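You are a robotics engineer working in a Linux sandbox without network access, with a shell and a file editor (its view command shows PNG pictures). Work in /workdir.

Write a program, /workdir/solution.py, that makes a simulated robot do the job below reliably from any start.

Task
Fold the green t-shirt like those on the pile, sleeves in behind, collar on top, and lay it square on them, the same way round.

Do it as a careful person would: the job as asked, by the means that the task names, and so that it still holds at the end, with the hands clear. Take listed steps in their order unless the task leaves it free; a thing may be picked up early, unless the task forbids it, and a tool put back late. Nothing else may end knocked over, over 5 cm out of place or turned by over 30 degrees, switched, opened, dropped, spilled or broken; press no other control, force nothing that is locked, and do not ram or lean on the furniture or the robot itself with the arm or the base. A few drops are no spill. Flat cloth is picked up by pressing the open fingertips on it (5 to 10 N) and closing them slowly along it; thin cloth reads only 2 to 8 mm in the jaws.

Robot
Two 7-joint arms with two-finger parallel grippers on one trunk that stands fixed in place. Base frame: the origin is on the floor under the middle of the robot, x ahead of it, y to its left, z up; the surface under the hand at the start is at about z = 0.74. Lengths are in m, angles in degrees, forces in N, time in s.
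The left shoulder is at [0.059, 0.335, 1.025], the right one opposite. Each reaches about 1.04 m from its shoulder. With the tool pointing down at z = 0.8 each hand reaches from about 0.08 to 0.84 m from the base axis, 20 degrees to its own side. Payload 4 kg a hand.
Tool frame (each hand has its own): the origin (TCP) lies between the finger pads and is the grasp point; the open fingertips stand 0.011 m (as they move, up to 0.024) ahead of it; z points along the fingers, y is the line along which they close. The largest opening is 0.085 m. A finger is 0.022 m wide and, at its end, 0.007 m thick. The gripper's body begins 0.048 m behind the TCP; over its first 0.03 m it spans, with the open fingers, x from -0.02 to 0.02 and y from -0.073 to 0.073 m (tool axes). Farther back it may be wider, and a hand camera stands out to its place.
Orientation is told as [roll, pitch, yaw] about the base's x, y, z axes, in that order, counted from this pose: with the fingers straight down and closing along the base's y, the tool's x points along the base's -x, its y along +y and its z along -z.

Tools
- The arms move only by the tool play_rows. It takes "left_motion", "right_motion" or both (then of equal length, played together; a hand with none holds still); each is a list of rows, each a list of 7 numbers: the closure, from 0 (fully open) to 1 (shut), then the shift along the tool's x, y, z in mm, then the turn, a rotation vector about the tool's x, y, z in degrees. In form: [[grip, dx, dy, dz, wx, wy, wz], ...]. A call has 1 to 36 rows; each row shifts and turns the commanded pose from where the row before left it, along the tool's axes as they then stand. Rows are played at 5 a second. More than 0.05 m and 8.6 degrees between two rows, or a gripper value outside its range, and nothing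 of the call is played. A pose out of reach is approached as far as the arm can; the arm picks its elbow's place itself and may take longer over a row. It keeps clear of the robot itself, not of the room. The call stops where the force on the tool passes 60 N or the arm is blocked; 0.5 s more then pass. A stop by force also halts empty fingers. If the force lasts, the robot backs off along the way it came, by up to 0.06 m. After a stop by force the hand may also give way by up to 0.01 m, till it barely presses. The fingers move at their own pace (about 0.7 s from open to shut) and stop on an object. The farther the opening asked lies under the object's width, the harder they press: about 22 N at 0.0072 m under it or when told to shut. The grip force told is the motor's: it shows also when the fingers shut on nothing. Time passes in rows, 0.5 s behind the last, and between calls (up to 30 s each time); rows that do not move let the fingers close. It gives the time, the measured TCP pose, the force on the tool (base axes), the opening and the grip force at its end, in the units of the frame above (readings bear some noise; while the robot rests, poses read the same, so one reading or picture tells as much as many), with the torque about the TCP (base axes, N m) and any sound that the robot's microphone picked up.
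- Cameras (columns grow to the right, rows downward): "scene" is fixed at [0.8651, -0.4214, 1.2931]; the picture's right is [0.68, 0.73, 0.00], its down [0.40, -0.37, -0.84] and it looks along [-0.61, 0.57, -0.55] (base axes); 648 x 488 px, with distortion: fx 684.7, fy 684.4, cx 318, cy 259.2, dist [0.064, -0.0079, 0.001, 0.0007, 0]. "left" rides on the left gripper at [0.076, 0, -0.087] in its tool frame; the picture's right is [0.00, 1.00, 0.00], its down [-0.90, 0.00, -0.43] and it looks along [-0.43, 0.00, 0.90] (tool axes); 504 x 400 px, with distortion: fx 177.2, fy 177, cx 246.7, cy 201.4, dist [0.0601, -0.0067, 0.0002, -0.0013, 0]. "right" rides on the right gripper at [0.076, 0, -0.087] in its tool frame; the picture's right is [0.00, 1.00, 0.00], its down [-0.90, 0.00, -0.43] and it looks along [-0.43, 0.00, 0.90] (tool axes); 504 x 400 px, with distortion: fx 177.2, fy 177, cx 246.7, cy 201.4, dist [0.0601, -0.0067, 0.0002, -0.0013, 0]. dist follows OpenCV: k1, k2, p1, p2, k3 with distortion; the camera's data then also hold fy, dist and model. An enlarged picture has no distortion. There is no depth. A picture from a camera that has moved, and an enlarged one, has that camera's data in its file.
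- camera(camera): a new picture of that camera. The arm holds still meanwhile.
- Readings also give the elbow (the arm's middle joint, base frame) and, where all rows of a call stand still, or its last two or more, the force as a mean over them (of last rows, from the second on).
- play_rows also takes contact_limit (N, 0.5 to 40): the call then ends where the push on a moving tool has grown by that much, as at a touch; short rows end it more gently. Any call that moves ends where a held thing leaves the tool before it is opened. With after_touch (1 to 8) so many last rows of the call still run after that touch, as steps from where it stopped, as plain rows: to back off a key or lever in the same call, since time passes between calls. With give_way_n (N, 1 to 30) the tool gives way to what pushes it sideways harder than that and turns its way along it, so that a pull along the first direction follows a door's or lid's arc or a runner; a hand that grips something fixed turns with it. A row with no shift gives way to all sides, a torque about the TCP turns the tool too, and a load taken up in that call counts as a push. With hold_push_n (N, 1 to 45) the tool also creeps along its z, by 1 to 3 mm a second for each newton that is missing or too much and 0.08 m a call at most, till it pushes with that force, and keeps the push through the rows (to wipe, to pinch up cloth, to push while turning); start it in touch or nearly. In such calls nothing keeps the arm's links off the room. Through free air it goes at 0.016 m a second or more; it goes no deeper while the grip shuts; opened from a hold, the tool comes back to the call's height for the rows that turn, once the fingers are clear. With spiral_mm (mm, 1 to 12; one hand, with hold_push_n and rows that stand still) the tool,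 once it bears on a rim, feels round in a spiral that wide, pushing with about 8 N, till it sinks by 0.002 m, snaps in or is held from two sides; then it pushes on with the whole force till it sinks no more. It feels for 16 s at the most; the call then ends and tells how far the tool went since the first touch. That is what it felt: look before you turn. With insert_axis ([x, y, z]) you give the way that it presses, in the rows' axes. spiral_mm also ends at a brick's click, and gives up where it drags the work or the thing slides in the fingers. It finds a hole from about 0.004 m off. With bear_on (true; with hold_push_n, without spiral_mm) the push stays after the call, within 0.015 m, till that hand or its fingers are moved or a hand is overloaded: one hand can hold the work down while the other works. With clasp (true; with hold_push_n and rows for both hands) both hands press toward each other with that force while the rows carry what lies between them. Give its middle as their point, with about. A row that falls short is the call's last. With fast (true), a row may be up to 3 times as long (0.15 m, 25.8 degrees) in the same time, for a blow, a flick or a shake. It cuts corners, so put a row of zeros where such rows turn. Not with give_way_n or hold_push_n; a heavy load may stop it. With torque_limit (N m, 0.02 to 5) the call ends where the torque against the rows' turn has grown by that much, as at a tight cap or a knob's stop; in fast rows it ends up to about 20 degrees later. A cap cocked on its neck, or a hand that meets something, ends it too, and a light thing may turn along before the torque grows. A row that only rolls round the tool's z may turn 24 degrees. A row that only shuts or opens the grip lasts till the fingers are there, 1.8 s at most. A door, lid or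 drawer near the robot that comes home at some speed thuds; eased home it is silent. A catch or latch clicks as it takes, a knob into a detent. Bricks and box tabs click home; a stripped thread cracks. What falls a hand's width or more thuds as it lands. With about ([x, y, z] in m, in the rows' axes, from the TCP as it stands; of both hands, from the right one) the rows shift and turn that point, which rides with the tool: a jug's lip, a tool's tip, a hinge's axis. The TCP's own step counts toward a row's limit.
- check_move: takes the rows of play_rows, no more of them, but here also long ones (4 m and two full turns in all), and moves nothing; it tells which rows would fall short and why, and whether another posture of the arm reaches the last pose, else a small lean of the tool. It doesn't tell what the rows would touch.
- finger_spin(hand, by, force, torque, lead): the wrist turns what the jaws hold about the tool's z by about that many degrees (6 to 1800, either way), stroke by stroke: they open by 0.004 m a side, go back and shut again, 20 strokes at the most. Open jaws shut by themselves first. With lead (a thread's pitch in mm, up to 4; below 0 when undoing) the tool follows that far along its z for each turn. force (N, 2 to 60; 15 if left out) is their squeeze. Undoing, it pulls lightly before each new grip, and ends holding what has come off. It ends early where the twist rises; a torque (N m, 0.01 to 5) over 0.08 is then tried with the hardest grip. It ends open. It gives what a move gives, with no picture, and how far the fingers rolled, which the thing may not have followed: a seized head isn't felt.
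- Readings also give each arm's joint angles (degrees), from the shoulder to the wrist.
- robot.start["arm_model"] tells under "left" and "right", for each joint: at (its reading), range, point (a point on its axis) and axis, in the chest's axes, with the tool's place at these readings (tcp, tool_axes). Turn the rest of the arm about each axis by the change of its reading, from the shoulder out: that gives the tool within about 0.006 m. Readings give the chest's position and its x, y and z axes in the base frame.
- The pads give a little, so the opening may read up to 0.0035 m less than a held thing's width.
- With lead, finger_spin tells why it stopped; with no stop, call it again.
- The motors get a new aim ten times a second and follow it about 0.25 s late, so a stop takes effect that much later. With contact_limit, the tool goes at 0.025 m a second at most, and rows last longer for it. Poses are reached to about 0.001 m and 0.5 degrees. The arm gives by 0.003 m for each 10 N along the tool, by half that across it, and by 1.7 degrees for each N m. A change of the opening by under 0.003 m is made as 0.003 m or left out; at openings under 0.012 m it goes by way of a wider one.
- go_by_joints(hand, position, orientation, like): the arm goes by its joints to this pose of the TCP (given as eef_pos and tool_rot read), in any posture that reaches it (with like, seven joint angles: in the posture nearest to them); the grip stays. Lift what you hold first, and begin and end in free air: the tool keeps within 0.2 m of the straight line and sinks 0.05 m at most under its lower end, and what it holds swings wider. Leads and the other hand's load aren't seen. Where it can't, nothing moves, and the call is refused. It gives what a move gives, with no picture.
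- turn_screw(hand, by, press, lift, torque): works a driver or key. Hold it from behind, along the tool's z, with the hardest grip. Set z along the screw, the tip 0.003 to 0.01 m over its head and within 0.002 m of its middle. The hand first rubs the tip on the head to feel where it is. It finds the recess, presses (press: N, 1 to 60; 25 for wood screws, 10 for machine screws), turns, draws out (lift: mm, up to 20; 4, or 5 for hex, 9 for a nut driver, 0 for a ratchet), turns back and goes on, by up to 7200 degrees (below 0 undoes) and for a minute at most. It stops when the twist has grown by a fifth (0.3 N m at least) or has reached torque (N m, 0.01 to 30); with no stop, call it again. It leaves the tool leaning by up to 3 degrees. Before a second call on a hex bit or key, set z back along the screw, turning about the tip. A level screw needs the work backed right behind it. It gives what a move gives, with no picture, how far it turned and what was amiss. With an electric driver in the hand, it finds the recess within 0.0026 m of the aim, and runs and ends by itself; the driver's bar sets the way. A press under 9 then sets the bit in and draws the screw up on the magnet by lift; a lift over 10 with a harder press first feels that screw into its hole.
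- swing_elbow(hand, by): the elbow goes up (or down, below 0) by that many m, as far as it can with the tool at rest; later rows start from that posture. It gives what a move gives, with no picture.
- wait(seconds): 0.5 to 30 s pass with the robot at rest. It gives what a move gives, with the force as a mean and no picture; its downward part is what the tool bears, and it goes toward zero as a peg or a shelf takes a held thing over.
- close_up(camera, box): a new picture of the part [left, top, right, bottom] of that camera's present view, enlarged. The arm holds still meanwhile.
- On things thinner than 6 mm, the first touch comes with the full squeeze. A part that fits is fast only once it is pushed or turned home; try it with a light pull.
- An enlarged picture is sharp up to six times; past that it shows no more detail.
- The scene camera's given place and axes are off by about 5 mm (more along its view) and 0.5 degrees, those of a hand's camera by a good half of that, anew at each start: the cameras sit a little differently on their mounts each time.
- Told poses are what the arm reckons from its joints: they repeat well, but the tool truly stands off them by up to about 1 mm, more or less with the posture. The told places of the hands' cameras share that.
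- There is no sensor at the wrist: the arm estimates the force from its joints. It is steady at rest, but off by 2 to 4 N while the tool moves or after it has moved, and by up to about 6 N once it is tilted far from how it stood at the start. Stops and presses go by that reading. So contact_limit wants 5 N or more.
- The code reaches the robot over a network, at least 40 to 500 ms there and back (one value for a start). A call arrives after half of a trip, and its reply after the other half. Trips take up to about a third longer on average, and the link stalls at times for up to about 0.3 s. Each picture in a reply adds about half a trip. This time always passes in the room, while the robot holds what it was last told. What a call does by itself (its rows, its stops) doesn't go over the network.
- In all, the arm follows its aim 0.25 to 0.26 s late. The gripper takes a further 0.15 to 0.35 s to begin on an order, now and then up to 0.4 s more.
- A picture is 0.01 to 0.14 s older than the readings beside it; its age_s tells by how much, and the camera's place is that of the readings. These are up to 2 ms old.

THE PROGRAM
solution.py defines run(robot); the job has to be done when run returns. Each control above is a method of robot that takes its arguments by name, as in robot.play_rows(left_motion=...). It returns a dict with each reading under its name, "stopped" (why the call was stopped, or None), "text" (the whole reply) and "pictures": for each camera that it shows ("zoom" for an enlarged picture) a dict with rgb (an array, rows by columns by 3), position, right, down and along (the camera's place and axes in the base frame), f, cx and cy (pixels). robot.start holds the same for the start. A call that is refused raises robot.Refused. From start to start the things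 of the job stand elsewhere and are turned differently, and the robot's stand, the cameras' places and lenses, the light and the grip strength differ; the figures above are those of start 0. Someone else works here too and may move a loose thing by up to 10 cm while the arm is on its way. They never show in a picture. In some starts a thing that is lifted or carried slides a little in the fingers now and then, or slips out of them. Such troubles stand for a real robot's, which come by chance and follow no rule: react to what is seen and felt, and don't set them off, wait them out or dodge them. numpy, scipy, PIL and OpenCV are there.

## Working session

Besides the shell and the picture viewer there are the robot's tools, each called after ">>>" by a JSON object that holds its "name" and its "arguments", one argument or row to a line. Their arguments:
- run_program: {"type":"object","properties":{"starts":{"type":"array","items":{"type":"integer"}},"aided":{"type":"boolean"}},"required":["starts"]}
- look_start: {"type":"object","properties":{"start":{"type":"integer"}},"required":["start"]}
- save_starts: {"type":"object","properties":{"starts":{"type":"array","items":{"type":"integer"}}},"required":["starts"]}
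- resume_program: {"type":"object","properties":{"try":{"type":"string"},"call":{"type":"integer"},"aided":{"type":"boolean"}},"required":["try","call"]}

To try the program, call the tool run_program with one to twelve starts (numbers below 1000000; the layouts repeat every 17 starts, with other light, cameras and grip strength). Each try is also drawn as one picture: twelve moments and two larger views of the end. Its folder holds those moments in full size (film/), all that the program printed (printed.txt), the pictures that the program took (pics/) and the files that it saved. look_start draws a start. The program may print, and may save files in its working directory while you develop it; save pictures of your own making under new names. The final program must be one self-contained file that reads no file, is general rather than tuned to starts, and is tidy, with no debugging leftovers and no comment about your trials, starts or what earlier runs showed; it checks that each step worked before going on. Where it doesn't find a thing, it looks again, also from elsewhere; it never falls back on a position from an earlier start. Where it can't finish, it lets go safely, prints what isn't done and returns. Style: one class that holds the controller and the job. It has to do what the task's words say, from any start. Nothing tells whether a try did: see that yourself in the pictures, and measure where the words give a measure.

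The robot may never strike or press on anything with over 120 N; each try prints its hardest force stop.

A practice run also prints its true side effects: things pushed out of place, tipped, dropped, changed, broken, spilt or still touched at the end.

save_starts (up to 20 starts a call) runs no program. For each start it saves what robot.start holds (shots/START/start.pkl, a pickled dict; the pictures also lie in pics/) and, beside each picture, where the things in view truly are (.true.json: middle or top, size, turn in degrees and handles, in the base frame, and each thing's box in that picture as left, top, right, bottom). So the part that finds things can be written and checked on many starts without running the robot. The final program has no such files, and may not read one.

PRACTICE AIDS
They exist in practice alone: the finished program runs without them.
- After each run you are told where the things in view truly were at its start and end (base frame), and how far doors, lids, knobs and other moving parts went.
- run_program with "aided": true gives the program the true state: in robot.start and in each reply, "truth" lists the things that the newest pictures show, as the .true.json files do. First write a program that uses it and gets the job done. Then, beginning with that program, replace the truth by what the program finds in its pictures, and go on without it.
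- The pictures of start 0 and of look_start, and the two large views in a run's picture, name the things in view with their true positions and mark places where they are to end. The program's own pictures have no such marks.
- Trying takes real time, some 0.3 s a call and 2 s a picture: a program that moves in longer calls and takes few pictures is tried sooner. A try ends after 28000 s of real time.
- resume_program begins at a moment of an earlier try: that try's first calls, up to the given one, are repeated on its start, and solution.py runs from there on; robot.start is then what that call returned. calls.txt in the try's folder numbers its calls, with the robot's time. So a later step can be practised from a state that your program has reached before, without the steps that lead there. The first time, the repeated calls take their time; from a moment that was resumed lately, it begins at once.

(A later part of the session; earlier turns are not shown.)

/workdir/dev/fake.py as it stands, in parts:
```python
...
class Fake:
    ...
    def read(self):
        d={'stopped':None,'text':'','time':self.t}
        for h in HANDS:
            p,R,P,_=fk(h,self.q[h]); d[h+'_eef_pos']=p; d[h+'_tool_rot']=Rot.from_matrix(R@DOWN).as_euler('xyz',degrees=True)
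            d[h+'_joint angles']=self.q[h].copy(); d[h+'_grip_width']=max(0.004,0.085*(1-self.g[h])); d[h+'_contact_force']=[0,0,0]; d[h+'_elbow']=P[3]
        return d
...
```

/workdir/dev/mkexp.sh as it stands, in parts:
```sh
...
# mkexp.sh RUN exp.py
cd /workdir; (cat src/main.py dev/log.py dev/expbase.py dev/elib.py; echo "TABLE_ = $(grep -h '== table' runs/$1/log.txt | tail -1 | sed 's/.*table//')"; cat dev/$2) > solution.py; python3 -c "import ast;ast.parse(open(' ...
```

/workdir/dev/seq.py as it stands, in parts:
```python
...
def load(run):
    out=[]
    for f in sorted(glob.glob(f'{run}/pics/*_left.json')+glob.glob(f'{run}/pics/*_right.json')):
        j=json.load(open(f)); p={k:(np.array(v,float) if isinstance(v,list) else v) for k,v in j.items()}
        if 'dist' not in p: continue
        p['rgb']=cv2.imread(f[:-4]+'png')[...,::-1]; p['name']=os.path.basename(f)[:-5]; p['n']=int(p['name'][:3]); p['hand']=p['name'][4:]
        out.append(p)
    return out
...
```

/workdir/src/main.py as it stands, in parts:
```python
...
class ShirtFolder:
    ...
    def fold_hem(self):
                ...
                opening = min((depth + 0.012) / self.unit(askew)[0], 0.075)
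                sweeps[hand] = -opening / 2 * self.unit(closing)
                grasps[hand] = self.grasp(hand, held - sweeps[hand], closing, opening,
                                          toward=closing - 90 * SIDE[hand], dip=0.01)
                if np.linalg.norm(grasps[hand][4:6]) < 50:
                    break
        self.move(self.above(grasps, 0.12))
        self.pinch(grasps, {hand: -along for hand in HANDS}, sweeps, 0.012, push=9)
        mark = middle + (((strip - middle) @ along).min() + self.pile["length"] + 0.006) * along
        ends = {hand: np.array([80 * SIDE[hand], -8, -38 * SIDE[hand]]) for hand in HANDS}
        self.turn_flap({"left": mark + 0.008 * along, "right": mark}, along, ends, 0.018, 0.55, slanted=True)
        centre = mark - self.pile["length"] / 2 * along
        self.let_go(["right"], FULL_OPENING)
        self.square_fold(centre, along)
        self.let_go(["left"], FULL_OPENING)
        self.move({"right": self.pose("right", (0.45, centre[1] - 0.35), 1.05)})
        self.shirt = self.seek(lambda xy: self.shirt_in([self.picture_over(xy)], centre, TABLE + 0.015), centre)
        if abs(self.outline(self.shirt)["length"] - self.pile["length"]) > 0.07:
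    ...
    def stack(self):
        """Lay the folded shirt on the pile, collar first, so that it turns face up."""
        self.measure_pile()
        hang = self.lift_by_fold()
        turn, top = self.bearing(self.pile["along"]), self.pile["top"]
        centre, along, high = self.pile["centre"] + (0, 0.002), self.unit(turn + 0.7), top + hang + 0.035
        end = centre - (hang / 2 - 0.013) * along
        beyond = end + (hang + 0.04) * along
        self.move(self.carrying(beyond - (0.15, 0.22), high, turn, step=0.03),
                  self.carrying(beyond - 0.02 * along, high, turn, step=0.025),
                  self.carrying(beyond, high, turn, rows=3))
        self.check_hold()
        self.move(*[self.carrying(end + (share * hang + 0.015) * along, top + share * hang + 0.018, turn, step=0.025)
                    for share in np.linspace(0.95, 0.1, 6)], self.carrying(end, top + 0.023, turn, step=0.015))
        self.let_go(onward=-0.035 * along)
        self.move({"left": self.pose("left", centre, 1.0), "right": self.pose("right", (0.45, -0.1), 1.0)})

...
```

>>> {"name": "run_program", "arguments": {
  "starts": [234,235,236,237,238,239,240,241,242,243,244,245]
}}

```text
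start 234: the program ran to its end; ended at 283 s after 120 calls; force stops 0; side effects: none; picture: runs/069_start234/film.png
truly, at the start (base frame, m): green t-shirt middle [0.404, 0.051, 0.753], its own corners (two of the hem, then the upper outer ends) [[0.599, -0.174, 0.742], [0.599, 0.246, 0.741], [0.279, 0.305, 0.752], [0.294, -0.182, 0.776]], the middle of its top edge [0.267, 0.062, 0.743], 45% lying open; folded green t-shirt middle [0.423, 0.476, 0.769], turned -89.0 degrees; folded green t-shirt middle [0.44, 0.481, 0.749], turned -91.0 degrees; small martini glass middle [0.567, -0.345, 0.796], turned 90.0 degrees; laundry basket middle [0.78, 0.49, 0.777], turned -90.0 degrees; carafe stopper middle [0.56, -0.418, 0.758], turned 90.0 degrees
truly, at the end (base frame, m): green t-shirt middle [0.405, 0.476, 0.795], its own corners (two of the hem, then the upper outer ends) [[0.512, 0.528, 0.785], [0.532, 0.419, 0.787], [0.478, 0.521, 0.796], [0.476, 0.438, 0.807]], the middle of its top edge [0.596, 0.477, 0.781], 28% lying open; folded green t-shirt middle [0.423, 0.476, 0.769], turned -89.0 degrees
The shirt lies folded on the pile.

start 235: the program ran to its end; ended at 288 s after 109 calls; force stops 0; side effects: none; picture: runs/069_start235/film.png
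truly, at the start (base frame, m): green t-shirt middle [0.414, 0.036, 0.753], its own corners (two of the hem, then the upper outer ends) [[0.634, -0.165, 0.742], [0.584, 0.253, 0.741], [0.26, 0.276, 0.75], [0.332, -0.208, 0.778]], the middle of its top edge [0.276, 0.031, 0.742], 45% lying open; folded green t-shirt middle [0.424, 0.526, 0.769], turned -89.0 degrees; small martini glass middle [0.567, -0.295, 0.796], turned 90.0 degrees; folded green t-shirt middle [0.441, 0.531, 0.749], turned -91.0 degrees; carafe stopper middle [0.56, -0.368, 0.758], turned 90.0 degrees
truly, at the end (base frame, m): green t-shirt middle [0.41, 0.522, 0.794], its own corners (two of the hem, then the upper outer ends) [[0.521, 0.589, 0.782], [0.557, 0.468, 0.783], [0.485, 0.52, 0.785], [0.507, 0.537, 0.787]], the middle of its top edge [0.598, 0.503, 0.781], 29% lying open; small martini glass middle [0.567, -0.295, 0.796], turned 90.0 degrees; folded green t-shirt middle [0.423, 0.526, 0.769], turned -89.0 degrees; napkin middle [0.378, -0.395, 0.74], its own corners [[0.245, -0.259, 0.741], [0.241, -0.519, 0.742], [0.504, -0.526, 0.741], [0.508, -0.266, 0.741]], 100% lying open; folded green t-shirt middle [0.441, 0.531, 0.749], turned -91.0 degrees
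The shirt lies folded on the pile.

start 236: the program ran to its end; ended at 289 s after 114 calls; force stops 0; side effects: none; picture: runs/069_start236/film.png
truly, at the start (base frame, m): green t-shirt middle [0.453, -0.142, 0.753], its own corners (two of the hem, then the upper outer ends) [[0.653, -0.363, 0.742], [0.644, 0.058, 0.741], [0.324, 0.111, 0.75], [0.348, -0.376, 0.777]], the middle of its top edge [0.317, -0.133, 0.742], 45% lying open; small martini glass middle [0.567, -0.495, 0.796], turned 90.0 degrees; folded green t-shirt middle [0.421, 0.33, 0.769], turned -89.0 degrees; folded green t-shirt middle [0.439, 0.335, 0.749], turned -92.0 degrees; carafe stopper middle [0.56, -0.568, 0.758], turned 90.0 degrees; small holder middle [0.56, -0.596, 0.746], turned -90.0 degrees; atomiser cap middle [0.56, -0.622, 0.764], turned 90.0 degrees; napkin middle [0.378, -0.595, 0.74], its own corners [[0.245, -0.459, 0.741], [0.241, -0.719, 0.742], [0.504, -0.726, 0.741], [0.508, -0.466, 0.741]], 100% lying open
truly, at the end (base frame, m): green t-shirt middle [0.405, 0.33, 0.795], its own corners (two of the hem, then the upper outer ends) [[0.516, 0.366, 0.781], [0.513, 0.251, 0.782], [0.489, 0.3, 0.785], [0.505, 0.325, 0.801]], the middle of its top edge [0.603, 0.316, 0.782], 28% lying open; folded green t-shirt middle [0.421, 0.33, 0.769], turned -89.0 degrees; folded green t-shirt middle [0.439, 0.335, 0.749], turned -92.0 degrees
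The shirt lies folded on the pile.

start 237: the program ran to its end; ended at 293 s after 113 calls; force stops 0; side effects: none; picture: runs/069_start237/film.png
truly, at the start (base frame, m): green t-shirt middle [0.404, 0.101, 0.753], its own corners (two of the hem, then the upper outer ends) [[0.599, -0.124, 0.742], [0.599, 0.296, 0.741], [0.279, 0.355, 0.752], [0.294, -0.132, 0.776]], the middle of its top edge [0.267, 0.112, 0.743], 45% lying open; folded green t-shirt middle [0.415, 0.533, 0.769], turned -89.0 degrees; folded green t-shirt middle [0.432, 0.538, 0.749], turned -92.0 degrees; small martini glass middle [0.567, -0.295, 0.796], turned 90.0 degrees; laundry basket middle [0.78, 0.54, 0.777], turned -90.0 degrees; carafe stopper middle [0.56, -0.368, 0.758], turned 90.0 degrees; napkin middle [0.379, -0.395, 0.74], its own corners [[0.245, -0.259, 0.741], [0.241, -0.519, 0.742], [0.504, -0.526, 0.741], [0.508, -0.266, 0.741]], 100% lying open; small holder middle [0.56, -0.396, 0.746], turned -90.0 degrees
truly, at the end (base frame, m): green t-shirt middle [0.395, 0.534, 0.794], its own corners (two of the hem, then the upper outer ends) [[0.512, 0.579, 0.781], [0.538, 0.485, 0.796], [0.462, 0.557, 0.794], [0.429, 0.556, 0.798]], the middle of its top edge [0.574, 0.522, 0.781], 28% lying open; small martini glass middle [0.567, -0.295, 0.796], turned 90.0 degrees; folded green t-shirt middle [0.415, 0.533, 0.769], turned -89.0 degrees; napkin middle [0.379, -0.395, 0.74], its own corners [[0.245, -0.259, 0.741], [0.241, -0.519, 0.742], [0.504, -0.526, 0.741], [0.508, -0.266, 0.741]], 100% lying open; small holder middle [0.56, -0.396, 0.746], turned -90.0 degrees; folded green t-shirt middle [0.432, 0.538, 0.749], turned -92.0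 degrees; atomiser cap middle [0.56, -0.422, 0.764], turned 90.0 degrees
The shirt lies folded on the pile.

start 238: the program ran to its end; ended at 331 s after 122 calls; force stops 0; side effects: none; picture: runs/069_start238/film.png
truly, at the start (base frame, m): green t-shirt middle [0.545, -0.055, 0.753], its own corners (two of the hem, then the upper outer ends) [[0.748, -0.272, 0.742], [0.734, 0.151, 0.741], [0.41, 0.195, 0.751], [0.444, -0.291, 0.777]], the middle of its top edge [0.408, -0.049, 0.742], 45% lying open; folded green t-shirt middle [0.523, 0.426, 0.769], turned -89.0 degrees; small martini glass middle [0.667, -0.395, 0.796], turned 90.0 degrees; folded green t-shirt middle [0.541, 0.431, 0.749], turned -91.0 degrees; carafe stopper middle [0.66, -0.468, 0.758], turned 90.0 degrees; napkin middle [0.479, -0.495, 0.74], its own corners [[0.345, -0.359, 0.741], [0.341, -0.619, 0.742], [0.604, -0.626, 0.741], [0.608, -0.366, 0.741]], 100% lying open; small holder middle [0.66, -0.496, 0.746], turned -90.0 degrees; atomiser cap middle [0.66, -0.522, 0.764], turned 90.0 degrees
truly, at the end (base frame, m): green t-shirt middle [0.503, 0.422, 0.795], its own corners (two of the hem, then the upper outer ends) [[0.653, 0.479, 0.781], [0.647, 0.358, 0.793], [0.57, 0.458, 0.796], [0.553, 0.395, 0.817]], the middle of its top edge [0.674, 0.422, 0.781], 26% lying open; folded green t-shirt middle [0.523, 0.427, 0.769], turned -89.0 degrees; folded green t-shirt middle [0.541, 0.432, 0.749], turned -91.0 degrees; small martini glass middle [0.667, -0.395, 0.796], turned 90.0 degrees
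The shirt lies folded on the pile.

start 239: the program ran to its end; ended at 310 s after 123 calls; force stops 0; side effects: none; picture: runs/069_start239/film.png
truly, at the start (base frame, m): green t-shirt middle [0.415, -0.084, 0.753], its own corners (two of the hem, then the upper outer ends) [[0.589, -0.326, 0.742], [0.628, 0.093, 0.741], [0.315, 0.182, 0.75], [0.284, -0.305, 0.777]], the middle of its top edge [0.281, -0.06, 0.742], 45% lying open; small martini glass middle [0.567, -0.445, 0.796], turned 90.0 degrees; folded green t-shirt middle [0.423, 0.376, 0.769], turned -89.0 degrees; folded green t-shirt middle [0.441, 0.381, 0.749], turned -91.0 degrees; carafe stopper middle [0.56, -0.518, 0.758], turned 90.0 degrees; laundry basket middle [0.78, 0.39, 0.777], turned -90.0 degrees; small holder middle [0.56, -0.546, 0.746], turned -90.0 degrees
truly, at the end (base frame, m): green t-shirt middle [0.403, 0.374, 0.794], its own corners (two of the hem, then the upper outer ends) [[0.539, 0.444, 0.781], [0.542, 0.327, 0.781], [0.433, 0.4, 0.797], [0.475, 0.348, 0.796]], the middle of its top edge [0.594, 0.385, 0.781], 28% lying open; folded green t-shirt middle [0.423, 0.376, 0.769], turned -89.0 degrees; folded green t-shirt middle [0.441, 0.381, 0.749], turned -91.0 degrees; small martini glass middle [0.567, -0.445, 0.796], turned 90.0 degrees
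The shirt lies folded on the pile.

start 240: the program ran to its end; ended at 288 s after 115 calls; force stops 0; side effects: none; picture: runs/069_start240/film.png
truly, at the start (base frame, m): green t-shirt middle [0.42, -0.125, 0.753], its own corners (two of the hem, then the upper outer ends) [[0.604, -0.359, 0.742], [0.624, 0.061, 0.741], [0.308, 0.136, 0.751], [0.299, -0.351, 0.777]], the middle of its top edge [0.284, -0.107, 0.742], 45% lying open; small martini glass middle [0.567, -0.495, 0.796], turned 90.0 degrees; folded green t-shirt middle [0.409, 0.33, 0.769], turned -88.0 degrees; folded green t-shirt middle [0.425, 0.336, 0.749], turned -90.0 degrees; carafe stopper middle [0.56, -0.568, 0.758], turned 90.0 degrees
truly, at the end (base frame, m): green t-shirt middle [0.395, 0.324, 0.792], its own corners (two of the hem, then the upper outer ends) [[0.514, 0.386, 0.782], [0.526, 0.247, 0.785], [0.487, 0.283, 0.784], [0.485, 0.286, 0.807]], the middle of its top edge [0.582, 0.331, 0.781], 28% lying open; folded green t-shirt middle [0.409, 0.33, 0.769], turned -88.0 degrees; folded green t-shirt middle [0.425, 0.336, 0.749], turned -90.0 degrees
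The shirt lies folded on the pile.

start 241: the program ran to its end; ended at 296 s after 120 calls; force stops 0; side effects: none; picture: runs/069_start241/film.png
truly, at the start (base frame, m): green t-shirt middle [0.497, -0.049, 0.753], its own corners (two of the hem, then the upper outer ends) [[0.69, -0.276, 0.742], [0.697, 0.148, 0.741], [0.376, 0.208, 0.75], [0.385, -0.28, 0.777]], the middle of its top edge [0.361, -0.036, 0.742], 45% lying open; folded green t-shirt middle [0.473, 0.426, 0.769], turned -89.0 degrees; folded green t-shirt middle [0.491, 0.431, 0.749], turned -91.0 degrees; small martini glass middle [0.617, -0.395, 0.796], turned 90.0 degrees
truly, at the end (base frame, m): green t-shirt middle [0.458, 0.43, 0.795], its own corners (two of the hem, then the upper outer ends) [[0.59, 0.49, 0.788], [0.607, 0.371, 0.782], [0.527, 0.443, 0.793], [0.554, 0.434, 0.81]], the middle of its top edge [0.633, 0.427, 0.781], 27% lying open; small martini glass middle [0.617, -0.395, 0.796], turned 90.0 degrees; folded green t-shirt middle [0.473, 0.426, 0.769], turned -89.0 degrees; folded green t-shirt middle [0.491, 0.431, 0.749], turned -91.0 degrees
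The shirt lies folded on the pile.

start 242: the program ran to its end; ended at 277 s after 122 calls; force stops 0; side effects: none; picture: runs/069_start242/film.png
truly, at the start (base frame, m): green t-shirt middle [0.498, -0.004, 0.753], its own corners (two of the hem, then the upper outer ends) [[0.702, -0.221, 0.742], [0.684, 0.2, 0.741], [0.362, 0.246, 0.75], [0.398, -0.241, 0.777]], the middle of its top edge [0.361, 0.001, 0.742], 45% lying open; small martini glass middle [0.617, -0.345, 0.796], turned 90.0 degrees; folded green t-shirt middle [0.46, 0.479, 0.769], turned -90.0 degrees; carafe stopper middle [0.61, -0.418, 0.758], turned 90.0 degrees; folded green t-shirt middle [0.477, 0.482, 0.749], turned -93.0 degrees; small holder middle [0.61, -0.446, 0.746], turned -90.0 degrees; napkin middle [0.429, -0.445, 0.74], its own corners [[0.295, -0.309, 0.741], [0.291, -0.569, 0.742], [0.554, -0.576, 0.741], [0.558, -0.316, 0.741]], 100% lying open; atomiser cap middle [0.61, -0.472, 0.764], turned 90.0 degrees
truly, at the end (base frame, m): green t-shirt middle [0.439, 0.473, 0.794], its own corners (two of the hem, then the upper outer ends) [[0.58, 0.549, 0.781], [0.569, 0.417, 0.781], [0.496, 0.482, 0.802], [0.487, 0.422, 0.815]], the middle of its top edge [0.629, 0.466, 0.781], 29% lying open; small martini glass middle [0.617, -0.345, 0.796], turned 90.0 degrees; folded green t-shirt middle [0.46, 0.479, 0.769], turned -90.0 degrees; folded green t-shirt middle [0.477, 0.482, 0.749], turned -93.0 degrees; napkin middle [0.429, -0.445, 0.74], its own corners [[0.295, -0.309, 0.741], [0.291, -0.569, 0.742], [0.554, -0.576, 0.741], [0.558, -0.316, 0.741]], 100% lying open
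The shirt lies folded on the pile.

start 243: the program ran to its end; ended at 274 s after 120 calls; force stops 0; side effects: none; picture: runs/069_start243/film.png
truly, at the start (base frame, m): green t-shirt middle [0.445, -0.116, 0.753], its own corners (two of the hem, then the upper outer ends) [[0.673, -0.308, 0.742], [0.608, 0.111, 0.741], [0.282, 0.116, 0.75], [0.373, -0.362, 0.778]], the middle of its top edge [0.308, -0.127, 0.742], 45% lying open; small martini glass middle [0.567, -0.445, 0.796], turned 90.0 degrees; folded green t-shirt middle [0.424, 0.376, 0.769], turned -89.0 degrees; folded green t-shirt middle [0.441, 0.381, 0.749], turned -91.0 degrees; carafe stopper middle [0.56, -0.518, 0.758], turned 90.0 degrees; small holder middle [0.56, -0.546, 0.746], turned -90.0 degrees; atomiser cap middle [0.56, -0.572, 0.764], turned 90.0 degrees; napkin middle [0.378, -0.545, 0.74], its own corners [[0.245, -0.409, 0.741], [0.241, -0.669, 0.742], [0.504, -0.676, 0.741], [0.508, -0.416, 0.741]], 100% lying open; laundry basket middle [0.78, 0.39, 0.777], turned -90.0 degrees
truly, at the end (base frame, m): green t-shirt middle [0.401, 0.372, 0.793], its own corners (two of the hem, then the upper outer ends) [[0.517, 0.426, 0.785], [0.555, 0.308, 0.786], [0.436, 0.371, 0.786], [0.47, 0.336, 0.811]], the middle of its top edge [0.582, 0.379, 0.781], 27% lying open; folded green t-shirt middle [0.423, 0.376, 0.769], turned -89.0 degrees; small martini glass middle [0.567, -0.445, 0.796], turned 90.0 degrees; folded green t-shirt middle [0.441, 0.381, 0.749], turned -91.0 degrees
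The shirt lies folded on the pile.

start 244: the program ran to its end; ended at 284 s after 114 calls; force stops 0; side effects: none; picture: runs/069_start244/film.png
truly, at the start (base frame, m): green t-shirt middle [0.402, -0.023, 0.753], its own corners (two of the hem, then the upper outer ends) [[0.601, -0.244, 0.742], [0.594, 0.18, 0.741], [0.272, 0.23, 0.751], [0.296, -0.257, 0.777]], the middle of its top edge [0.265, -0.014, 0.742], 45% lying open; small martini glass middle [0.567, -0.395, 0.796], turned 90.0 degrees; folded green t-shirt middle [0.423, 0.426, 0.769], turned -89.0 degrees; carafe stopper middle [0.56, -0.468, 0.758], turned 90.0 degrees; folded green t-shirt middle [0.441, 0.431, 0.749], turned -91.0 degrees; small holder middle [0.56, -0.496, 0.746], turned -90.0 degrees; atomiser cap middle [0.56, -0.522, 0.764], turned 90.0 degrees; napkin middle [0.379, -0.495, 0.74], its own corners [[0.245, -0.359, 0.741], [0.241, -0.619, 0.742], [0.504, -0.626, 0.741], [0.508, -0.366, 0.741]], 100% lying open
truly, at the end (base frame, m): green t-shirt middle [0.397, 0.423, 0.797], its own corners (two of the hem, then the upper outer ends) [[0.511, 0.465, 0.784], [0.53, 0.368, 0.787], [0.459, 0.466, 0.791], [0.461, 0.506, 0.802]], the middle of its top edge [0.575, 0.424, 0.781], 25% lying open; small martini glass middle [0.567, -0.395, 0.796], turned 90.0 degrees; folded green t-shirt middle [0.423, 0.426, 0.769], turned -89.0 degrees; folded green t-shirt middle [0.441, 0.431, 0.749], turned -91.0 degrees
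The shirt lies folded on the pile.

start 245: the program ran to its end; ended at 293 s after 120 calls; force stops 0; side effects: none; picture: runs/069_start245/film.png
truly, at the start (base frame, m): green t-shirt middle [0.538, -0.135, 0.753], its own corners (two of the hem, then the upper outer ends) [[0.718, -0.372, 0.742], [0.747, 0.051, 0.741], [0.43, 0.129, 0.75], [0.414, -0.359, 0.778]], the middle of its top edge [0.402, -0.115, 0.742], 46% lying open; folded green t-shirt middle [0.523, 0.326, 0.769], turned -89.0 degrees; folded green t-shirt middle [0.541, 0.331, 0.749], turned -91.0 degrees; small martini glass middle [0.667, -0.495, 0.796], turned 90.0 degrees; napkin middle [0.479, -0.595, 0.74], its own corners [[0.345, -0.459, 0.741], [0.341, -0.719, 0.742], [0.604, -0.726, 0.741], [0.608, -0.466, 0.741]], 100% lying open
truly, at the end (base frame, m): green t-shirt middle [0.509, 0.324, 0.793], its own corners (two of the hem, then the upper outer ends) [[0.64, 0.393, 0.784], [0.632, 0.254, 0.784], [0.596, 0.318, 0.796], [0.604, 0.331, 0.808]], the middle of its top edge [0.691, 0.331, 0.781], 28% lying open; folded green t-shirt middle [0.523, 0.326, 0.769], turned -89.0 degrees; folded green t-shirt middle [0.541, 0.331, 0.749], turned -91.0 degrees
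The shirt lies folded on the pile.
```

```bash
cd /workdir; python3 dev/final.py 069; python3 dev/reg.py 069 | cut -c1-8,44-80
```

```text
069_start234 L+7 R+0 far+9 near+11 289x376 (280x355)
069_start235 L+1 R+9 far+14 near+2 288x370 (277x353)
069_start236 L+0 R+0 far+9 near+16 277x377 (276x351)
069_start237 L+2 R+4 far-3 near+11 284x360 (277x352)
069_start238 L-3 R+9 far-7 near+5 284x351 (277x353)
069_start239 L+3 R-2 far+9 near+7 278x369 (277x352)
069_start240 L+5 R+3 far+10 near+16 285x378 (276x351)
069_start241 L+9 R-7 far-3 near+11 277x359 (276x350)
069_start242 L+3 R+1 far+7 near+9 282x369 (277x352)
069_start243 L+0 R+2 far+0 near+13 280x365 (277x352)
069_start244 L-5 R+1 far-7 near+12 274x358 (279x354)
069_start245 L+4 R+4 far+9 near+8 285x367 (276x349)
        d  neck  text  near  bowl   txt shmid
069_234 1  -4.6   0.2   3.3  -5.0  -2.1   4.1
069_235 5  -7.7  -4.4  -0.8 -10.2  -2.6  -4.7
069_236 1 -20.2  -1.8   2.4  -3.5  -3.8  -0.0
069_237 1  -5.7  -2.3  -0.4  -5.9  -1.0  -1.1
069_238 1   1.5  -0.2  -0.5  -7.1  -4.3  -6.9
069_239 7  -3.9  -0.1   0.6   1.0  -0.0   3.2
069_240 0  -4.9  -0.5   3.3  -5.0  -6.9   1.5
069_241 1  -5.1  -0.4   3.2  -2.7  -2.5   8.2
069_242 4  -5.6  -2.8   0.6 -10.0  -6.7   0.7
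069_243 4  -7.2   1.3   2.9  -0.5  -3.3  -1.7
069_244 4  -2.0  -1.3  -1.2   0.1   3.5  -2.7
069_245 8  18.4   1.6   1.1  -2.6  -3.9   0.5
mean    0  -3.9  -0.9   1.2  -4.3  -2.8   0.1
sd      0   8.3   1.7   1.7   3.5   2.7   3.9
```

View /workdir/pics/f.png

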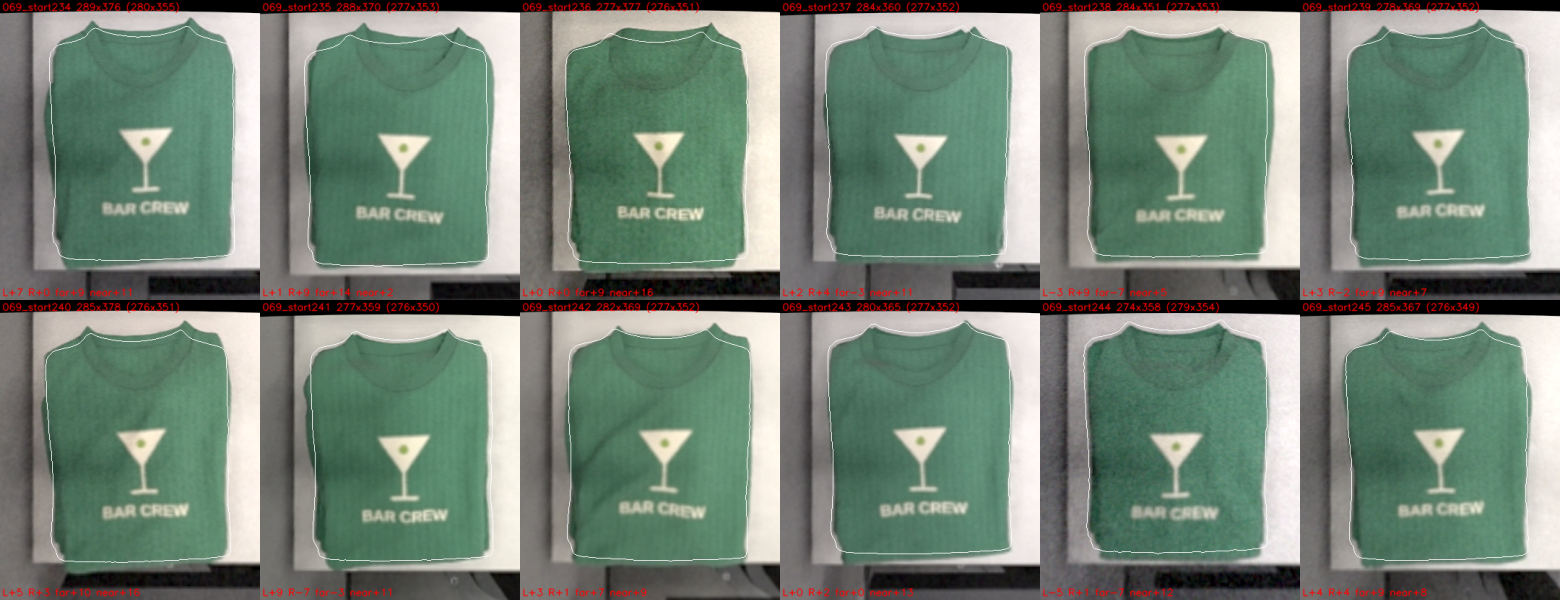

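```bash
cd /workdir; grep -h '== table' runs/052*/log.txt | sed 's/.*table//' | awk -F, '{print $4}' | sort | uniq -c | tr '\n' ' '; echo; cd dev; python3 wid.py 053 063 064 067 069 | tail -7; python3 - <<'EOF'
import pickle, numpy as np
D=pickle.load(open('/tmp/wid.pkl','rb'))
for lo,hi in ((4,4.4),(4.4,5),(5,6)):
    a=np.array([[d['len']-(3.6 if n[:3]<'067' else 0),d['plen'],d['far'],d['near']] for n,d in D.items() if lo<=d['px']<hi])
    print(lo,len(a),'len at 6 mm allowance, pile, far, near',a.mean(0).round(1),'sd',(a[:,0]-a[:,1]).std().round(1))
EOF
```

```text
     16  0.265       1  0.302       3  0.306       3  0.308       1  0.312 
          pw   rl   rr   s0   s1   s2   s3   s4   s5   s6   k0   k1   k2   k3   f4   f3   f2   f1   f0    L    R    W   pl  len  far near
mean 53  272  299  309  247  250  249  249  248  246  237  244  247  250  259  280  286  277  265  257  142  145  288  331  367  177  189
mean 63  272  300  313  247  251  251  251  251  247  238  244  250  253  261  282  291  282  269  260  148  145  293  334  366  181  185
mean 64  272  299  309  238  243  243  245  247  242  234  240  246  249  258  277  281  275  264  259  140  143  283  334  366  178  187
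mean 67  273  297  319  242  246  246  246  246  243  233  240  246  248  256  282  285  278  267  260  143  145  288  331  362  175  186
mean 69  273  300  312  238  242  242  243  241  236  224  238  241  244  254  275  280  272  263  257  141  140  282  332  367  179  187
sd         2   10   18    7    8    8    8    9    9   11    6    7    7    8    9    9    8    6    5    6    7   10    5    9    7    5
4 33 len at 6 mm allowance, pile, far, near [367.9 351.4 180.9 189.1] sd 6.9
4.4 11 len at 6 mm allowance, pile, far, near [361.7 350.2 175.6 188. ] sd 5.5
5 14 len at 6 mm allowance, pile, far, near [356.1 350.  175.6 182.8] sd 10.3
```

```bash
cd /workdir; python3 - <<'EOF'
s=open('src/main.py').read()
def rep(a,b):
    global s
    assert s.count(a)==1,a
    s=s.replace(a,b)
rep('''        mark = middle + (((strip - middle) @ along).min() + self.pile["length"] + 0.006) * along
''','''        # The farther out the arms have to work, the shorter the folded shirt comes out.
        length = self.pile["length"] + np.interp(self.pile["centre"][0], (0.42, 0.52), (0.0015, 0.0105))
        mark = middle + (((strip - middle) @ along).min() + length) * along
''')
rep("end = centre - (hang / 2 - 0.013) * along","end = centre - (hang / 2 - 0.015) * along")
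open('src/main.py','w').write(s)
EOF
cp src/main.py solution.py; cp src/main.py src/main_070.py; diff src/main.py src/main_069.py; awk 'length>120' solution.py | wc -l; python3 -m pyflakes solution.py 2>/dev/null; python3 dev/kdry.py 7 12 2>&1 | tail -3; cmp src/main.py solution.py
```

```text
723,725c723
<         # The farther out the arms have to work, the shorter the folded shirt comes out.
<         length = self.pile["length"] + np.interp(self.pile["centre"][0], (0.42, 0.52), (0.0015, 0.0105))
<         mark = middle + (((strip - middle) @ along).min() + length) * along
---
>         mark = middle + (((strip - middle) @ along).min() + self.pile["length"] + 0.006) * along
782c780
<         end = centre - (hang / 2 - 0.015) * along
---
>         end = centre - (hang / 2 - 0.013) * along
0
hem        err 0.000(12) clear 0.291(12) cam 0.144(12) q4 118(12) q6lo 15(7) q6hi 100(12) q7 120(7) q3 47(7) wall 0.158(7) low 0.144(7)
stack      err 0.000(7) clear 0.284(12) cam 0.124(12) q4 131(7) q6lo 4(7) q6hi 100(12) q7 127(12) q3 44(7) wall 0.075(12) low 0.127(12)
time [264, 271]
```

>>> {"name": "run_program", "arguments": {
  "starts": [246,247,248,249,250,251,252,253,254,255]
}}

```text
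start 246: the program ran to its end; ended at 301 s after 120 calls; force stops 0; side effects: none; picture: runs/070_start246/film.png
truly, at the start (base frame, m): green t-shirt middle [0.42, 0.023, 0.753], its own corners (two of the hem, then the upper outer ends) [[0.624, -0.194, 0.742], [0.606, 0.227, 0.741], [0.285, 0.273, 0.75], [0.32, -0.213, 0.778]], the middle of its top edge [0.283, 0.028, 0.742], 45% lying open; small martini glass middle [0.567, -0.345, 0.796], turned 90.0 degrees; folded green t-shirt middle [0.415, 0.483, 0.769], turned -89.0 degrees; folded green t-shirt middle [0.432, 0.488, 0.749], turned -91.0 degrees; carafe stopper middle [0.56, -0.418, 0.758], turned 90.0 degrees; napkin middle [0.379, -0.445, 0.74], its own corners [[0.245, -0.309, 0.741], [0.241, -0.569, 0.742], [0.504, -0.576, 0.741], [0.508, -0.316, 0.741]], 100% lying open; small holder middle [0.56, -0.446, 0.746], turned -90.0 degrees; atomiser cap middle [0.56, -0.472, 0.764], turned 90.0 degrees
truly, at the end (base frame, m): green t-shirt middle [0.401, 0.479, 0.793], its own corners (two of the hem, then the upper outer ends) [[0.524, 0.541, 0.781], [0.541, 0.409, 0.782], [0.469, 0.514, 0.794], [0.455, 0.429, 0.793]], the middle of its top edge [0.587, 0.479, 0.781], 28% lying open; folded green t-shirt middle [0.415, 0.483, 0.769], turned -89.0 degrees; folded green t-shirt middle [0.432, 0.488, 0.749], turned -91.0 degrees
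The shirt lies folded on the pile.

start 247: the program ran to its end; ended at 289 s after 123 calls; force stops 0; side effects: none; picture: runs/070_start247/film.png
truly, at the start (base frame, m): green t-shirt middle [0.485, -0.132, 0.753], its own corners (two of the hem, then the upper outer ends) [[0.673, -0.363, 0.742], [0.688, 0.06, 0.741], [0.368, 0.127, 0.751], [0.368, -0.361, 0.777]], the middle of its top edge [0.349, -0.117, 0.742], 45% lying open; folded green t-shirt middle [0.474, 0.332, 0.769], turned -88.0 degrees; folded green t-shirt middle [0.491, 0.338, 0.749], turned -90.0 degrees; small martini glass middle [0.617, -0.495, 0.796], turned 90.0 degrees; napkin middle [0.429, -0.595, 0.74], its own corners [[0.295, -0.459, 0.741], [0.291, -0.719, 0.742], [0.554, -0.726, 0.741], [0.558, -0.466, 0.741]], 100% lying open; carafe stopper middle [0.61, -0.568, 0.758], turned 90.0 degrees
truly, at the end (base frame, m): green t-shirt middle [0.452, 0.327, 0.794], its own corners (two of the hem, then the upper outer ends) [[0.589, 0.407, 0.781], [0.601, 0.269, 0.781], [0.528, 0.355, 0.794], [0.533, 0.343, 0.808]], the middle of its top edge [0.629, 0.323, 0.781], 27% lying open; folded green t-shirt middle [0.474, 0.332, 0.769], turned -88.0 degrees; folded green t-shirt middle [0.491, 0.338, 0.749], turned -90.0 degrees
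The shirt lies folded on the pile.

start 248: the program ran to its end; ended at 304 s after 119 calls; force stops 0; side effects: none; picture: runs/070_start248/film.png
truly, at the start (base frame, m): green t-shirt middle [0.399, 0.082, 0.753], its own corners (two of the hem, then the upper outer ends) [[0.594, -0.144, 0.742], [0.594, 0.277, 0.741], [0.276, 0.338, 0.75], [0.289, -0.15, 0.777]], the middle of its top edge [0.263, 0.093, 0.742], 45% lying open; folded green t-shirt middle [0.424, 0.526, 0.769], turned -89.0 degrees; folded green t-shirt middle [0.441, 0.531, 0.749], turned -91.0 degrees; small martini glass middle [0.567, -0.295, 0.796], turned 90.0 degrees; laundry basket middle [0.78, 0.54, 0.777], turned -90.0 degrees; carafe stopper middle [0.56, -0.368, 0.758], turned 90.0 degrees
truly, at the end (base frame, m): green t-shirt middle [0.407, 0.521, 0.794], its own corners (two of the hem, then the upper outer ends) [[0.526, 0.598, 0.781], [0.541, 0.473, 0.782], [0.473, 0.553, 0.799], [0.471, 0.478, 0.803]], the middle of its top edge [0.588, 0.519, 0.781], 27% lying open; small martini glass middle [0.567, -0.295, 0.796], turned 90.0 degrees; folded green t-shirt middle [0.423, 0.526, 0.769], turned -89.0 degrees; napkin middle [0.378, -0.395, 0.74], its own corners [[0.245, -0.259, 0.741], [0.241, -0.519, 0.742], [0.504, -0.526, 0.741], [0.508, -0.266, 0.741]], 100% lying open; folded green t-shirt middle [0.441, 0.531, 0.749], turned -91.0 degrees
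The shirt lies folded on the pile.

start 249: the program ran to its end; ended at 294 s after 116 calls; force stops 0; side effects: none; picture: runs/070_start249/film.png
truly, at the start (base frame, m): green t-shirt middle [0.539, -0.054, 0.753], its own corners (two of the hem, then the upper outer ends) [[0.74, -0.274, 0.742], [0.728, 0.147, 0.741], [0.407, 0.199, 0.75], [0.435, -0.289, 0.777]], the middle of its top edge [0.402, -0.046, 0.742], 45% lying open; folded green t-shirt middle [0.523, 0.424, 0.769], turned -86.0 degrees; folded green t-shirt middle [0.538, 0.433, 0.749], turned -89.0 degrees; small martini glass middle [0.667, -0.395, 0.796], turned 90.0 degrees; carafe stopper middle [0.66, -0.468, 0.758], turned 90.0 degrees; napkin middle [0.479, -0.495, 0.74], its own corners [[0.345, -0.359, 0.741], [0.341, -0.619, 0.742], [0.604, -0.626, 0.741], [0.608, -0.366, 0.741]], 100% lying open; small holder middle [0.66, -0.496, 0.746], turned -90.0 degrees
truly, at the end (base frame, m): green t-shirt middle [0.516, 0.425, 0.793], its own corners (two of the hem, then the upper outer ends) [[0.634, 0.509, 0.789], [0.643, 0.355, 0.789], [0.594, 0.405, 0.786], [0.618, 0.429, 0.802]], the middle of its top edge [0.7, 0.427, 0.781], 28% lying open; folded green t-shirt middle [0.523, 0.424, 0.769], turned -86.0 degrees; folded green t-shirt middle [0.538, 0.433, 0.749], turned -89.0 degrees; small martini glass middle [0.667, -0.395, 0.796], turned 90.0 degrees
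The shirt lies folded on the pile.

start 250: the program ran to its end; ended at 281 s after 124 calls; force stops 0; side effects: none; picture: runs/070_start250/film.png
truly, at the start (base frame, m): green t-shirt middle [0.556, 0.073, 0.753], its own corners (two of the hem, then the upper outer ends) [[0.743, -0.158, 0.742], [0.757, 0.263, 0.741], [0.44, 0.333, 0.751], [0.438, -0.154, 0.778]], the middle of its top edge [0.42, 0.089, 0.742], 45% lying open; folded green t-shirt middle [0.524, 0.526, 0.769], turned -89.0 degrees; folded green t-shirt middle [0.541, 0.531, 0.749], turned -91.0 degrees; small martini glass middle [0.667, -0.295, 0.796], turned 90.0 degrees
truly, at the end (base frame, m): green t-shirt middle [0.507, 0.524, 0.793], its own corners (two of the hem, then the upper outer ends) [[0.66, 0.572, 0.782], [0.679, 0.449, 0.781], [0.552, 0.52, 0.786], [0.585, 0.591, 0.807]], the middle of its top edge [0.676, 0.526, 0.781], 27% lying open; small martini glass middle [0.667, -0.295, 0.796], turned 90.0 degrees; folded green t-shirt middle [0.523, 0.526, 0.769], turned -89.0 degrees; napkin middle [0.478, -0.395, 0.74], its own corners [[0.345, -0.259, 0.741], [0.341, -0.519, 0.742], [0.604, -0.526, 0.741], [0.608, -0.266, 0.741]], 100% lying open; folded green t-shirt middle [0.541, 0.531, 0.749], turned -91.0 degrees; carafe stopper middle [0.66, -0.368, 0.758], turned 90.0 degrees
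The shirt lies folded on the pile.

start 251: the program ran to its end; ended at 270 s after 117 calls; force stops 0; side effects: none; picture: runs/070_start251/film.png
truly, at the start (base frame, m): green t-shirt middle [0.404, 0.051, 0.753], its own corners (two of the hem, then the upper outer ends) [[0.599, -0.174, 0.742], [0.599, 0.246, 0.741], [0.279, 0.305, 0.752], [0.294, -0.182, 0.776]], the middle of its top edge [0.267, 0.062, 0.743], 45% lying open; folded green t-shirt middle [0.423, 0.476, 0.769], turned -89.0 degrees; small martini glass middle [0.567, -0.345, 0.796], turned 90.0 degrees; folded green t-shirt middle [0.44, 0.481, 0.749], turned -91.0 degrees; carafe stopper middle [0.56, -0.418, 0.758], turned 90.0 degrees; laundry basket middle [0.78, 0.49, 0.777], turned -90.0 degrees; small holder middle [0.56, -0.446, 0.746], turned -90.0 degrees; atomiser cap middle [0.56, -0.472, 0.764], turned 90.0 degrees; napkin middle [0.379, -0.445, 0.74], its own corners [[0.245, -0.309, 0.741], [0.241, -0.569, 0.742], [0.504, -0.576, 0.741], [0.508, -0.316, 0.741]], 100% lying open
truly, at the end (base frame, m): green t-shirt middle [0.399, 0.473, 0.795], its own corners (two of the hem, then the upper outer ends) [[0.52, 0.496, 0.782], [0.553, 0.418, 0.789], [0.475, 0.46, 0.793], [0.458, 0.47, 0.796]], the middle of its top edge [0.577, 0.467, 0.781], 26% lying open; folded green t-shirt middle [0.423, 0.476, 0.769], turned -89.0 degrees; folded green t-shirt middle [0.44, 0.481, 0.749], turned -91.0 degrees
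The shirt lies folded on the pile.

start 252: the program ran to its end; ended at 345 s after 139 calls; force stops 0; side effects: none; picture: runs/070_start252/film.png
truly, at the start (base frame, m): green t-shirt middle [0.414, 0.036, 0.753], its own corners (two of the hem, then the upper outer ends) [[0.634, -0.165, 0.742], [0.584, 0.253, 0.741], [0.26, 0.276, 0.75], [0.332, -0.207, 0.778]], the middle of its top edge [0.276, 0.031, 0.742], 45% lying open; folded green t-shirt middle [0.423, 0.526, 0.769], turned -89.0 degrees; folded green t-shirt middle [0.44, 0.531, 0.749], turned -91.0 degrees; small martini glass middle [0.567, -0.295, 0.796], turned 90.0 degrees; laundry basket middle [0.78, 0.54, 0.777], turned -90.0 degrees; carafe stopper middle [0.56, -0.368, 0.758], turned 90.0 degrees
truly, at the end (base frame, m): green t-shirt middle [0.409, 0.525, 0.795], its own corners (two of the hem, then the upper outer ends) [[0.567, 0.611, 0.781], [0.546, 0.474, 0.781], [0.439, 0.517, 0.798], [0.44, 0.492, 0.811]], the middle of its top edge [0.585, 0.524, 0.781], 28% lying open; small martini glass middle [0.567, -0.295, 0.796], turned 90.0 degrees; folded green t-shirt middle [0.423, 0.526, 0.769], turned -89.0 degrees; napkin middle [0.379, -0.395, 0.74], its own corners [[0.245, -0.259, 0.741], [0.241, -0.519, 0.742], [0.504, -0.526, 0.741], [0.508, -0.266, 0.741]], 100% lying open; small holder middle [0.56, -0.396, 0.746], turned -90.0 degrees; folded green t-shirt middle [0.44, 0.531, 0.749], turned -91.0 degrees; atomiser cap middle [0.56, -0.422, 0.764], turned 90.0 degrees
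The shirt lies folded on the pile.

start 253: the program ran to its end; ended at 317 s after 119 calls; force stops 0; side effects: none; picture: runs/070_start253/film.png
truly, at the start (base frame, m): green t-shirt middle [0.453, -0.142, 0.753], its own corners (two of the hem, then the upper outer ends) [[0.653, -0.363, 0.742], [0.644, 0.058, 0.741], [0.324, 0.112, 0.75], [0.348, -0.376, 0.777]], the middle of its top edge [0.317, -0.133, 0.742], 45% lying open; small martini glass middle [0.567, -0.495, 0.796], turned 90.0 degrees; carafe stopper middle [0.56, -0.568, 0.758], turned 90.0 degrees; atomiser cap middle [0.56, -0.622, 0.764], turned 90.0 degrees; small holder middle [0.56, -0.596, 0.746], turned -90.0 degrees; napkin middle [0.379, -0.595, 0.74], its own corners [[0.245, -0.459, 0.741], [0.241, -0.719, 0.742], [0.504, -0.726, 0.741], [0.508, -0.466, 0.741]], 100% lying open; folded green t-shirt middle [0.421, 0.33, 0.769], turned -89.0 degrees; copper cup middle [0.567, -0.696, 0.761], turned 90.0 degrees; folded green t-shirt middle [0.438, 0.335, 0.749], turned -92.0 degrees
truly, at the end (base frame, m): green t-shirt middle [0.408, 0.331, 0.794], its own corners (two of the hem, then the upper outer ends) [[0.555, 0.417, 0.786], [0.538, 0.272, 0.788], [0.437, 0.358, 0.79], [0.484, 0.299, 0.808]], the middle of its top edge [0.592, 0.345, 0.781], 28% lying open; folded green t-shirt middle [0.421, 0.33, 0.769], turned -89.0 degrees; folded green t-shirt middle [0.438, 0.335, 0.749], turned -92.0 degrees
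The shirt lies folded on the pile.

start 254: the program ran to its end; ended at 292 s after 114 calls; force stops 0; side effects: none; picture: runs/070_start254/film.png
truly, at the start (base frame, m): green t-shirt middle [0.404, 0.101, 0.753], its own corners (two of the hem, then the upper outer ends) [[0.599, -0.124, 0.742], [0.599, 0.296, 0.741], [0.279, 0.355, 0.752], [0.294, -0.132, 0.776]], the middle of its top edge [0.267, 0.112, 0.743], 45% lying open; small martini glass middle [0.567, -0.295, 0.796], turned 90.0 degrees; folded green t-shirt middle [0.415, 0.533, 0.769], turned -89.0 degrees; folded green t-shirt middle [0.432, 0.538, 0.749], turned -92.0 degrees; carafe stopper middle [0.56, -0.368, 0.758], turned 90.0 degrees
truly, at the end (base frame, m): green t-shirt middle [0.401, 0.534, 0.796], its own corners (two of the hem, then the upper outer ends) [[0.536, 0.585, 0.781], [0.557, 0.489, 0.781], [0.458, 0.559, 0.795], [0.463, 0.596, 0.802]], the middle of its top edge [0.581, 0.522, 0.781], 27% lying open; small martini glass middle [0.567, -0.295, 0.796], turned 90.0 degrees; carafe stopper middle [0.56, -0.368, 0.758], turned 90.0 degrees; folded green t-shirt middle [0.415, 0.533, 0.769], turned -89.0 degrees; napkin middle [0.379, -0.395, 0.74], its own corners [[0.245, -0.259, 0.741], [0.241, -0.519, 0.742], [0.504, -0.526, 0.741], [0.508, -0.266, 0.741]], 100% lying open; small holder middle [0.56, -0.396, 0.746], turned -90.0 degrees; folded green t-shirt middle [0.432, 0.538, 0.749], turned -92.0 degrees; atomiser cap middle [0.56, -0.422, 0.764], turned 90.0 degrees
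The shirt lies folded on the pile.

start 255: the program ran to its end; ended at 265 s after 113 calls; force stops 0; side effects: none; picture: runs/070_start255/film.png
truly, at the start (base frame, m): green t-shirt middle [0.545, -0.055, 0.753], its own corners (two of the hem, then the upper outer ends) [[0.748, -0.272, 0.742], [0.734, 0.151, 0.741], [0.41, 0.195, 0.751], [0.444, -0.291, 0.777]], the middle of its top edge [0.408, -0.049, 0.742], 45% lying open; folded green t-shirt middle [0.523, 0.426, 0.769], turned -89.0 degrees; small martini glass middle [0.667, -0.395, 0.796], turned 90.0 degrees; folded green t-shirt middle [0.541, 0.431, 0.749], turned -91.0 degrees; carafe stopper middle [0.66, -0.468, 0.758], turned 90.0 degrees; napkin middle [0.479, -0.495, 0.74], its own corners [[0.345, -0.359, 0.741], [0.341, -0.619, 0.742], [0.604, -0.626, 0.741], [0.608, -0.366, 0.741]], 100% lying open
truly, at the end (base frame, m): green t-shirt middle [0.501, 0.425, 0.793], its own corners (two of the hem, then the upper outer ends) [[0.643, 0.484, 0.781], [0.633, 0.362, 0.78], [0.553, 0.457, 0.784], [0.596, 0.465, 0.785]], the middle of its top edge [0.682, 0.424, 0.781], 27% lying open; folded green t-shirt middle [0.523, 0.426, 0.769], turned -89.0 degrees; folded green t-shirt middle [0.54, 0.431, 0.749], turned -91.0 degrees; small martini glass middle [0.667, -0.395, 0.796], turned 90.0 degrees
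The shirt lies folded on the pile.
```

```bash
cd /workdir; python3 dev/final.py 070; python3 dev/reg.py 070 | cut -c1-8,45-80; cmp solution.py runs/070_start255/solution.py && echo same; grep -nE 'open\(|pickle|truth|import ' solution.py; grep -n '#' solution.py | grep -v -- '-----'
```

```text
070_start246 L+2 R+6 far+8 near+5 287x367 (278x352)
070_start247 L+2 R+8 far-7 near+6 293x357 (282x358)
070_start248 L+2 R+5 far+0 near+2 283x352 (275x349)
070_start249 L+11 R+0 far+14 near+0 288x368 (276x352)
070_start250 L-5 R+14 far-6 near+4 284x348 (275x349)
070_start251 L-4 R-1 far-5 near+8 270x353 (276x350)
070_start252 L+6 R+3 far-2 near-1 290x352 (280x356)
070_start253 L+5 R-1 far+12 near+0 280x364 (276x352)
070_start254 L-3 R+2 far+5 near+3 275x359 (276x350)
070_start255 L+0 R+0 far-1 near+11 271x353 (271x343)
          neck  text  near  bowl   txt shmid
070_246   -6.8  -0.9   0.8  -3.3  -1.0  -2.1
/workdirindex out of range')
070_248   -6.3  -1.6  -0.8  -1.7   1.2   0.3
070_249  -11.5  -2.1   2.9  -8.0  -8.4   6.4
070_250   11.7   2.0   1.5  -5.1  -4.8  -9.0
070_251   -5.5  -1.2   0.5  -2.7   0.8  -0.8
070_252    0.5  -3.3  -0.8  -4.7   0.9   1.9
070_253    4.3   2.6   1.5   2.8   0.1   6.2
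070_254   -1.3  -2.6   0.3  -7.5  -3.0  -3.3
070_255    0.7  -1.5  -2.6   0.6   5.0   0.9
mean      -1.6  -1.0   0.3  -3.3  -1.0   0.1
sd         6.5   1.9   1.5   3.3   3.7   4.5
same
6:from contextlib import suppress
8:import cv2
9:import numpy as np
10:from scipy.spatial.transform import Rotation
26:CARRY_SPAN = 0.19  # between the hands on the folded shirt
27:DEEPER_HOLD = 0.022  # the left hand holds the hem this much farther in while the shirt is spread
28:SPRING_BACK = {"left": 0.014, "right": 0.016}  # a side fold widens by this when the shirt is turned over
29:HEM_INSET = {"left": 0.026, "right": 0.023}  # at the hem a side is folded this much farther in, to stay hidden
30:FOUR_LAYERS = 0.0048  # the least opening of fingers that hold both faces of the hem fold
647:            # This way the sleeve goes slack, so that a cuff caught on a fingertip drops off.
723:        # The farther out the arms have to work, the shorter the folded shirt comes out.
```

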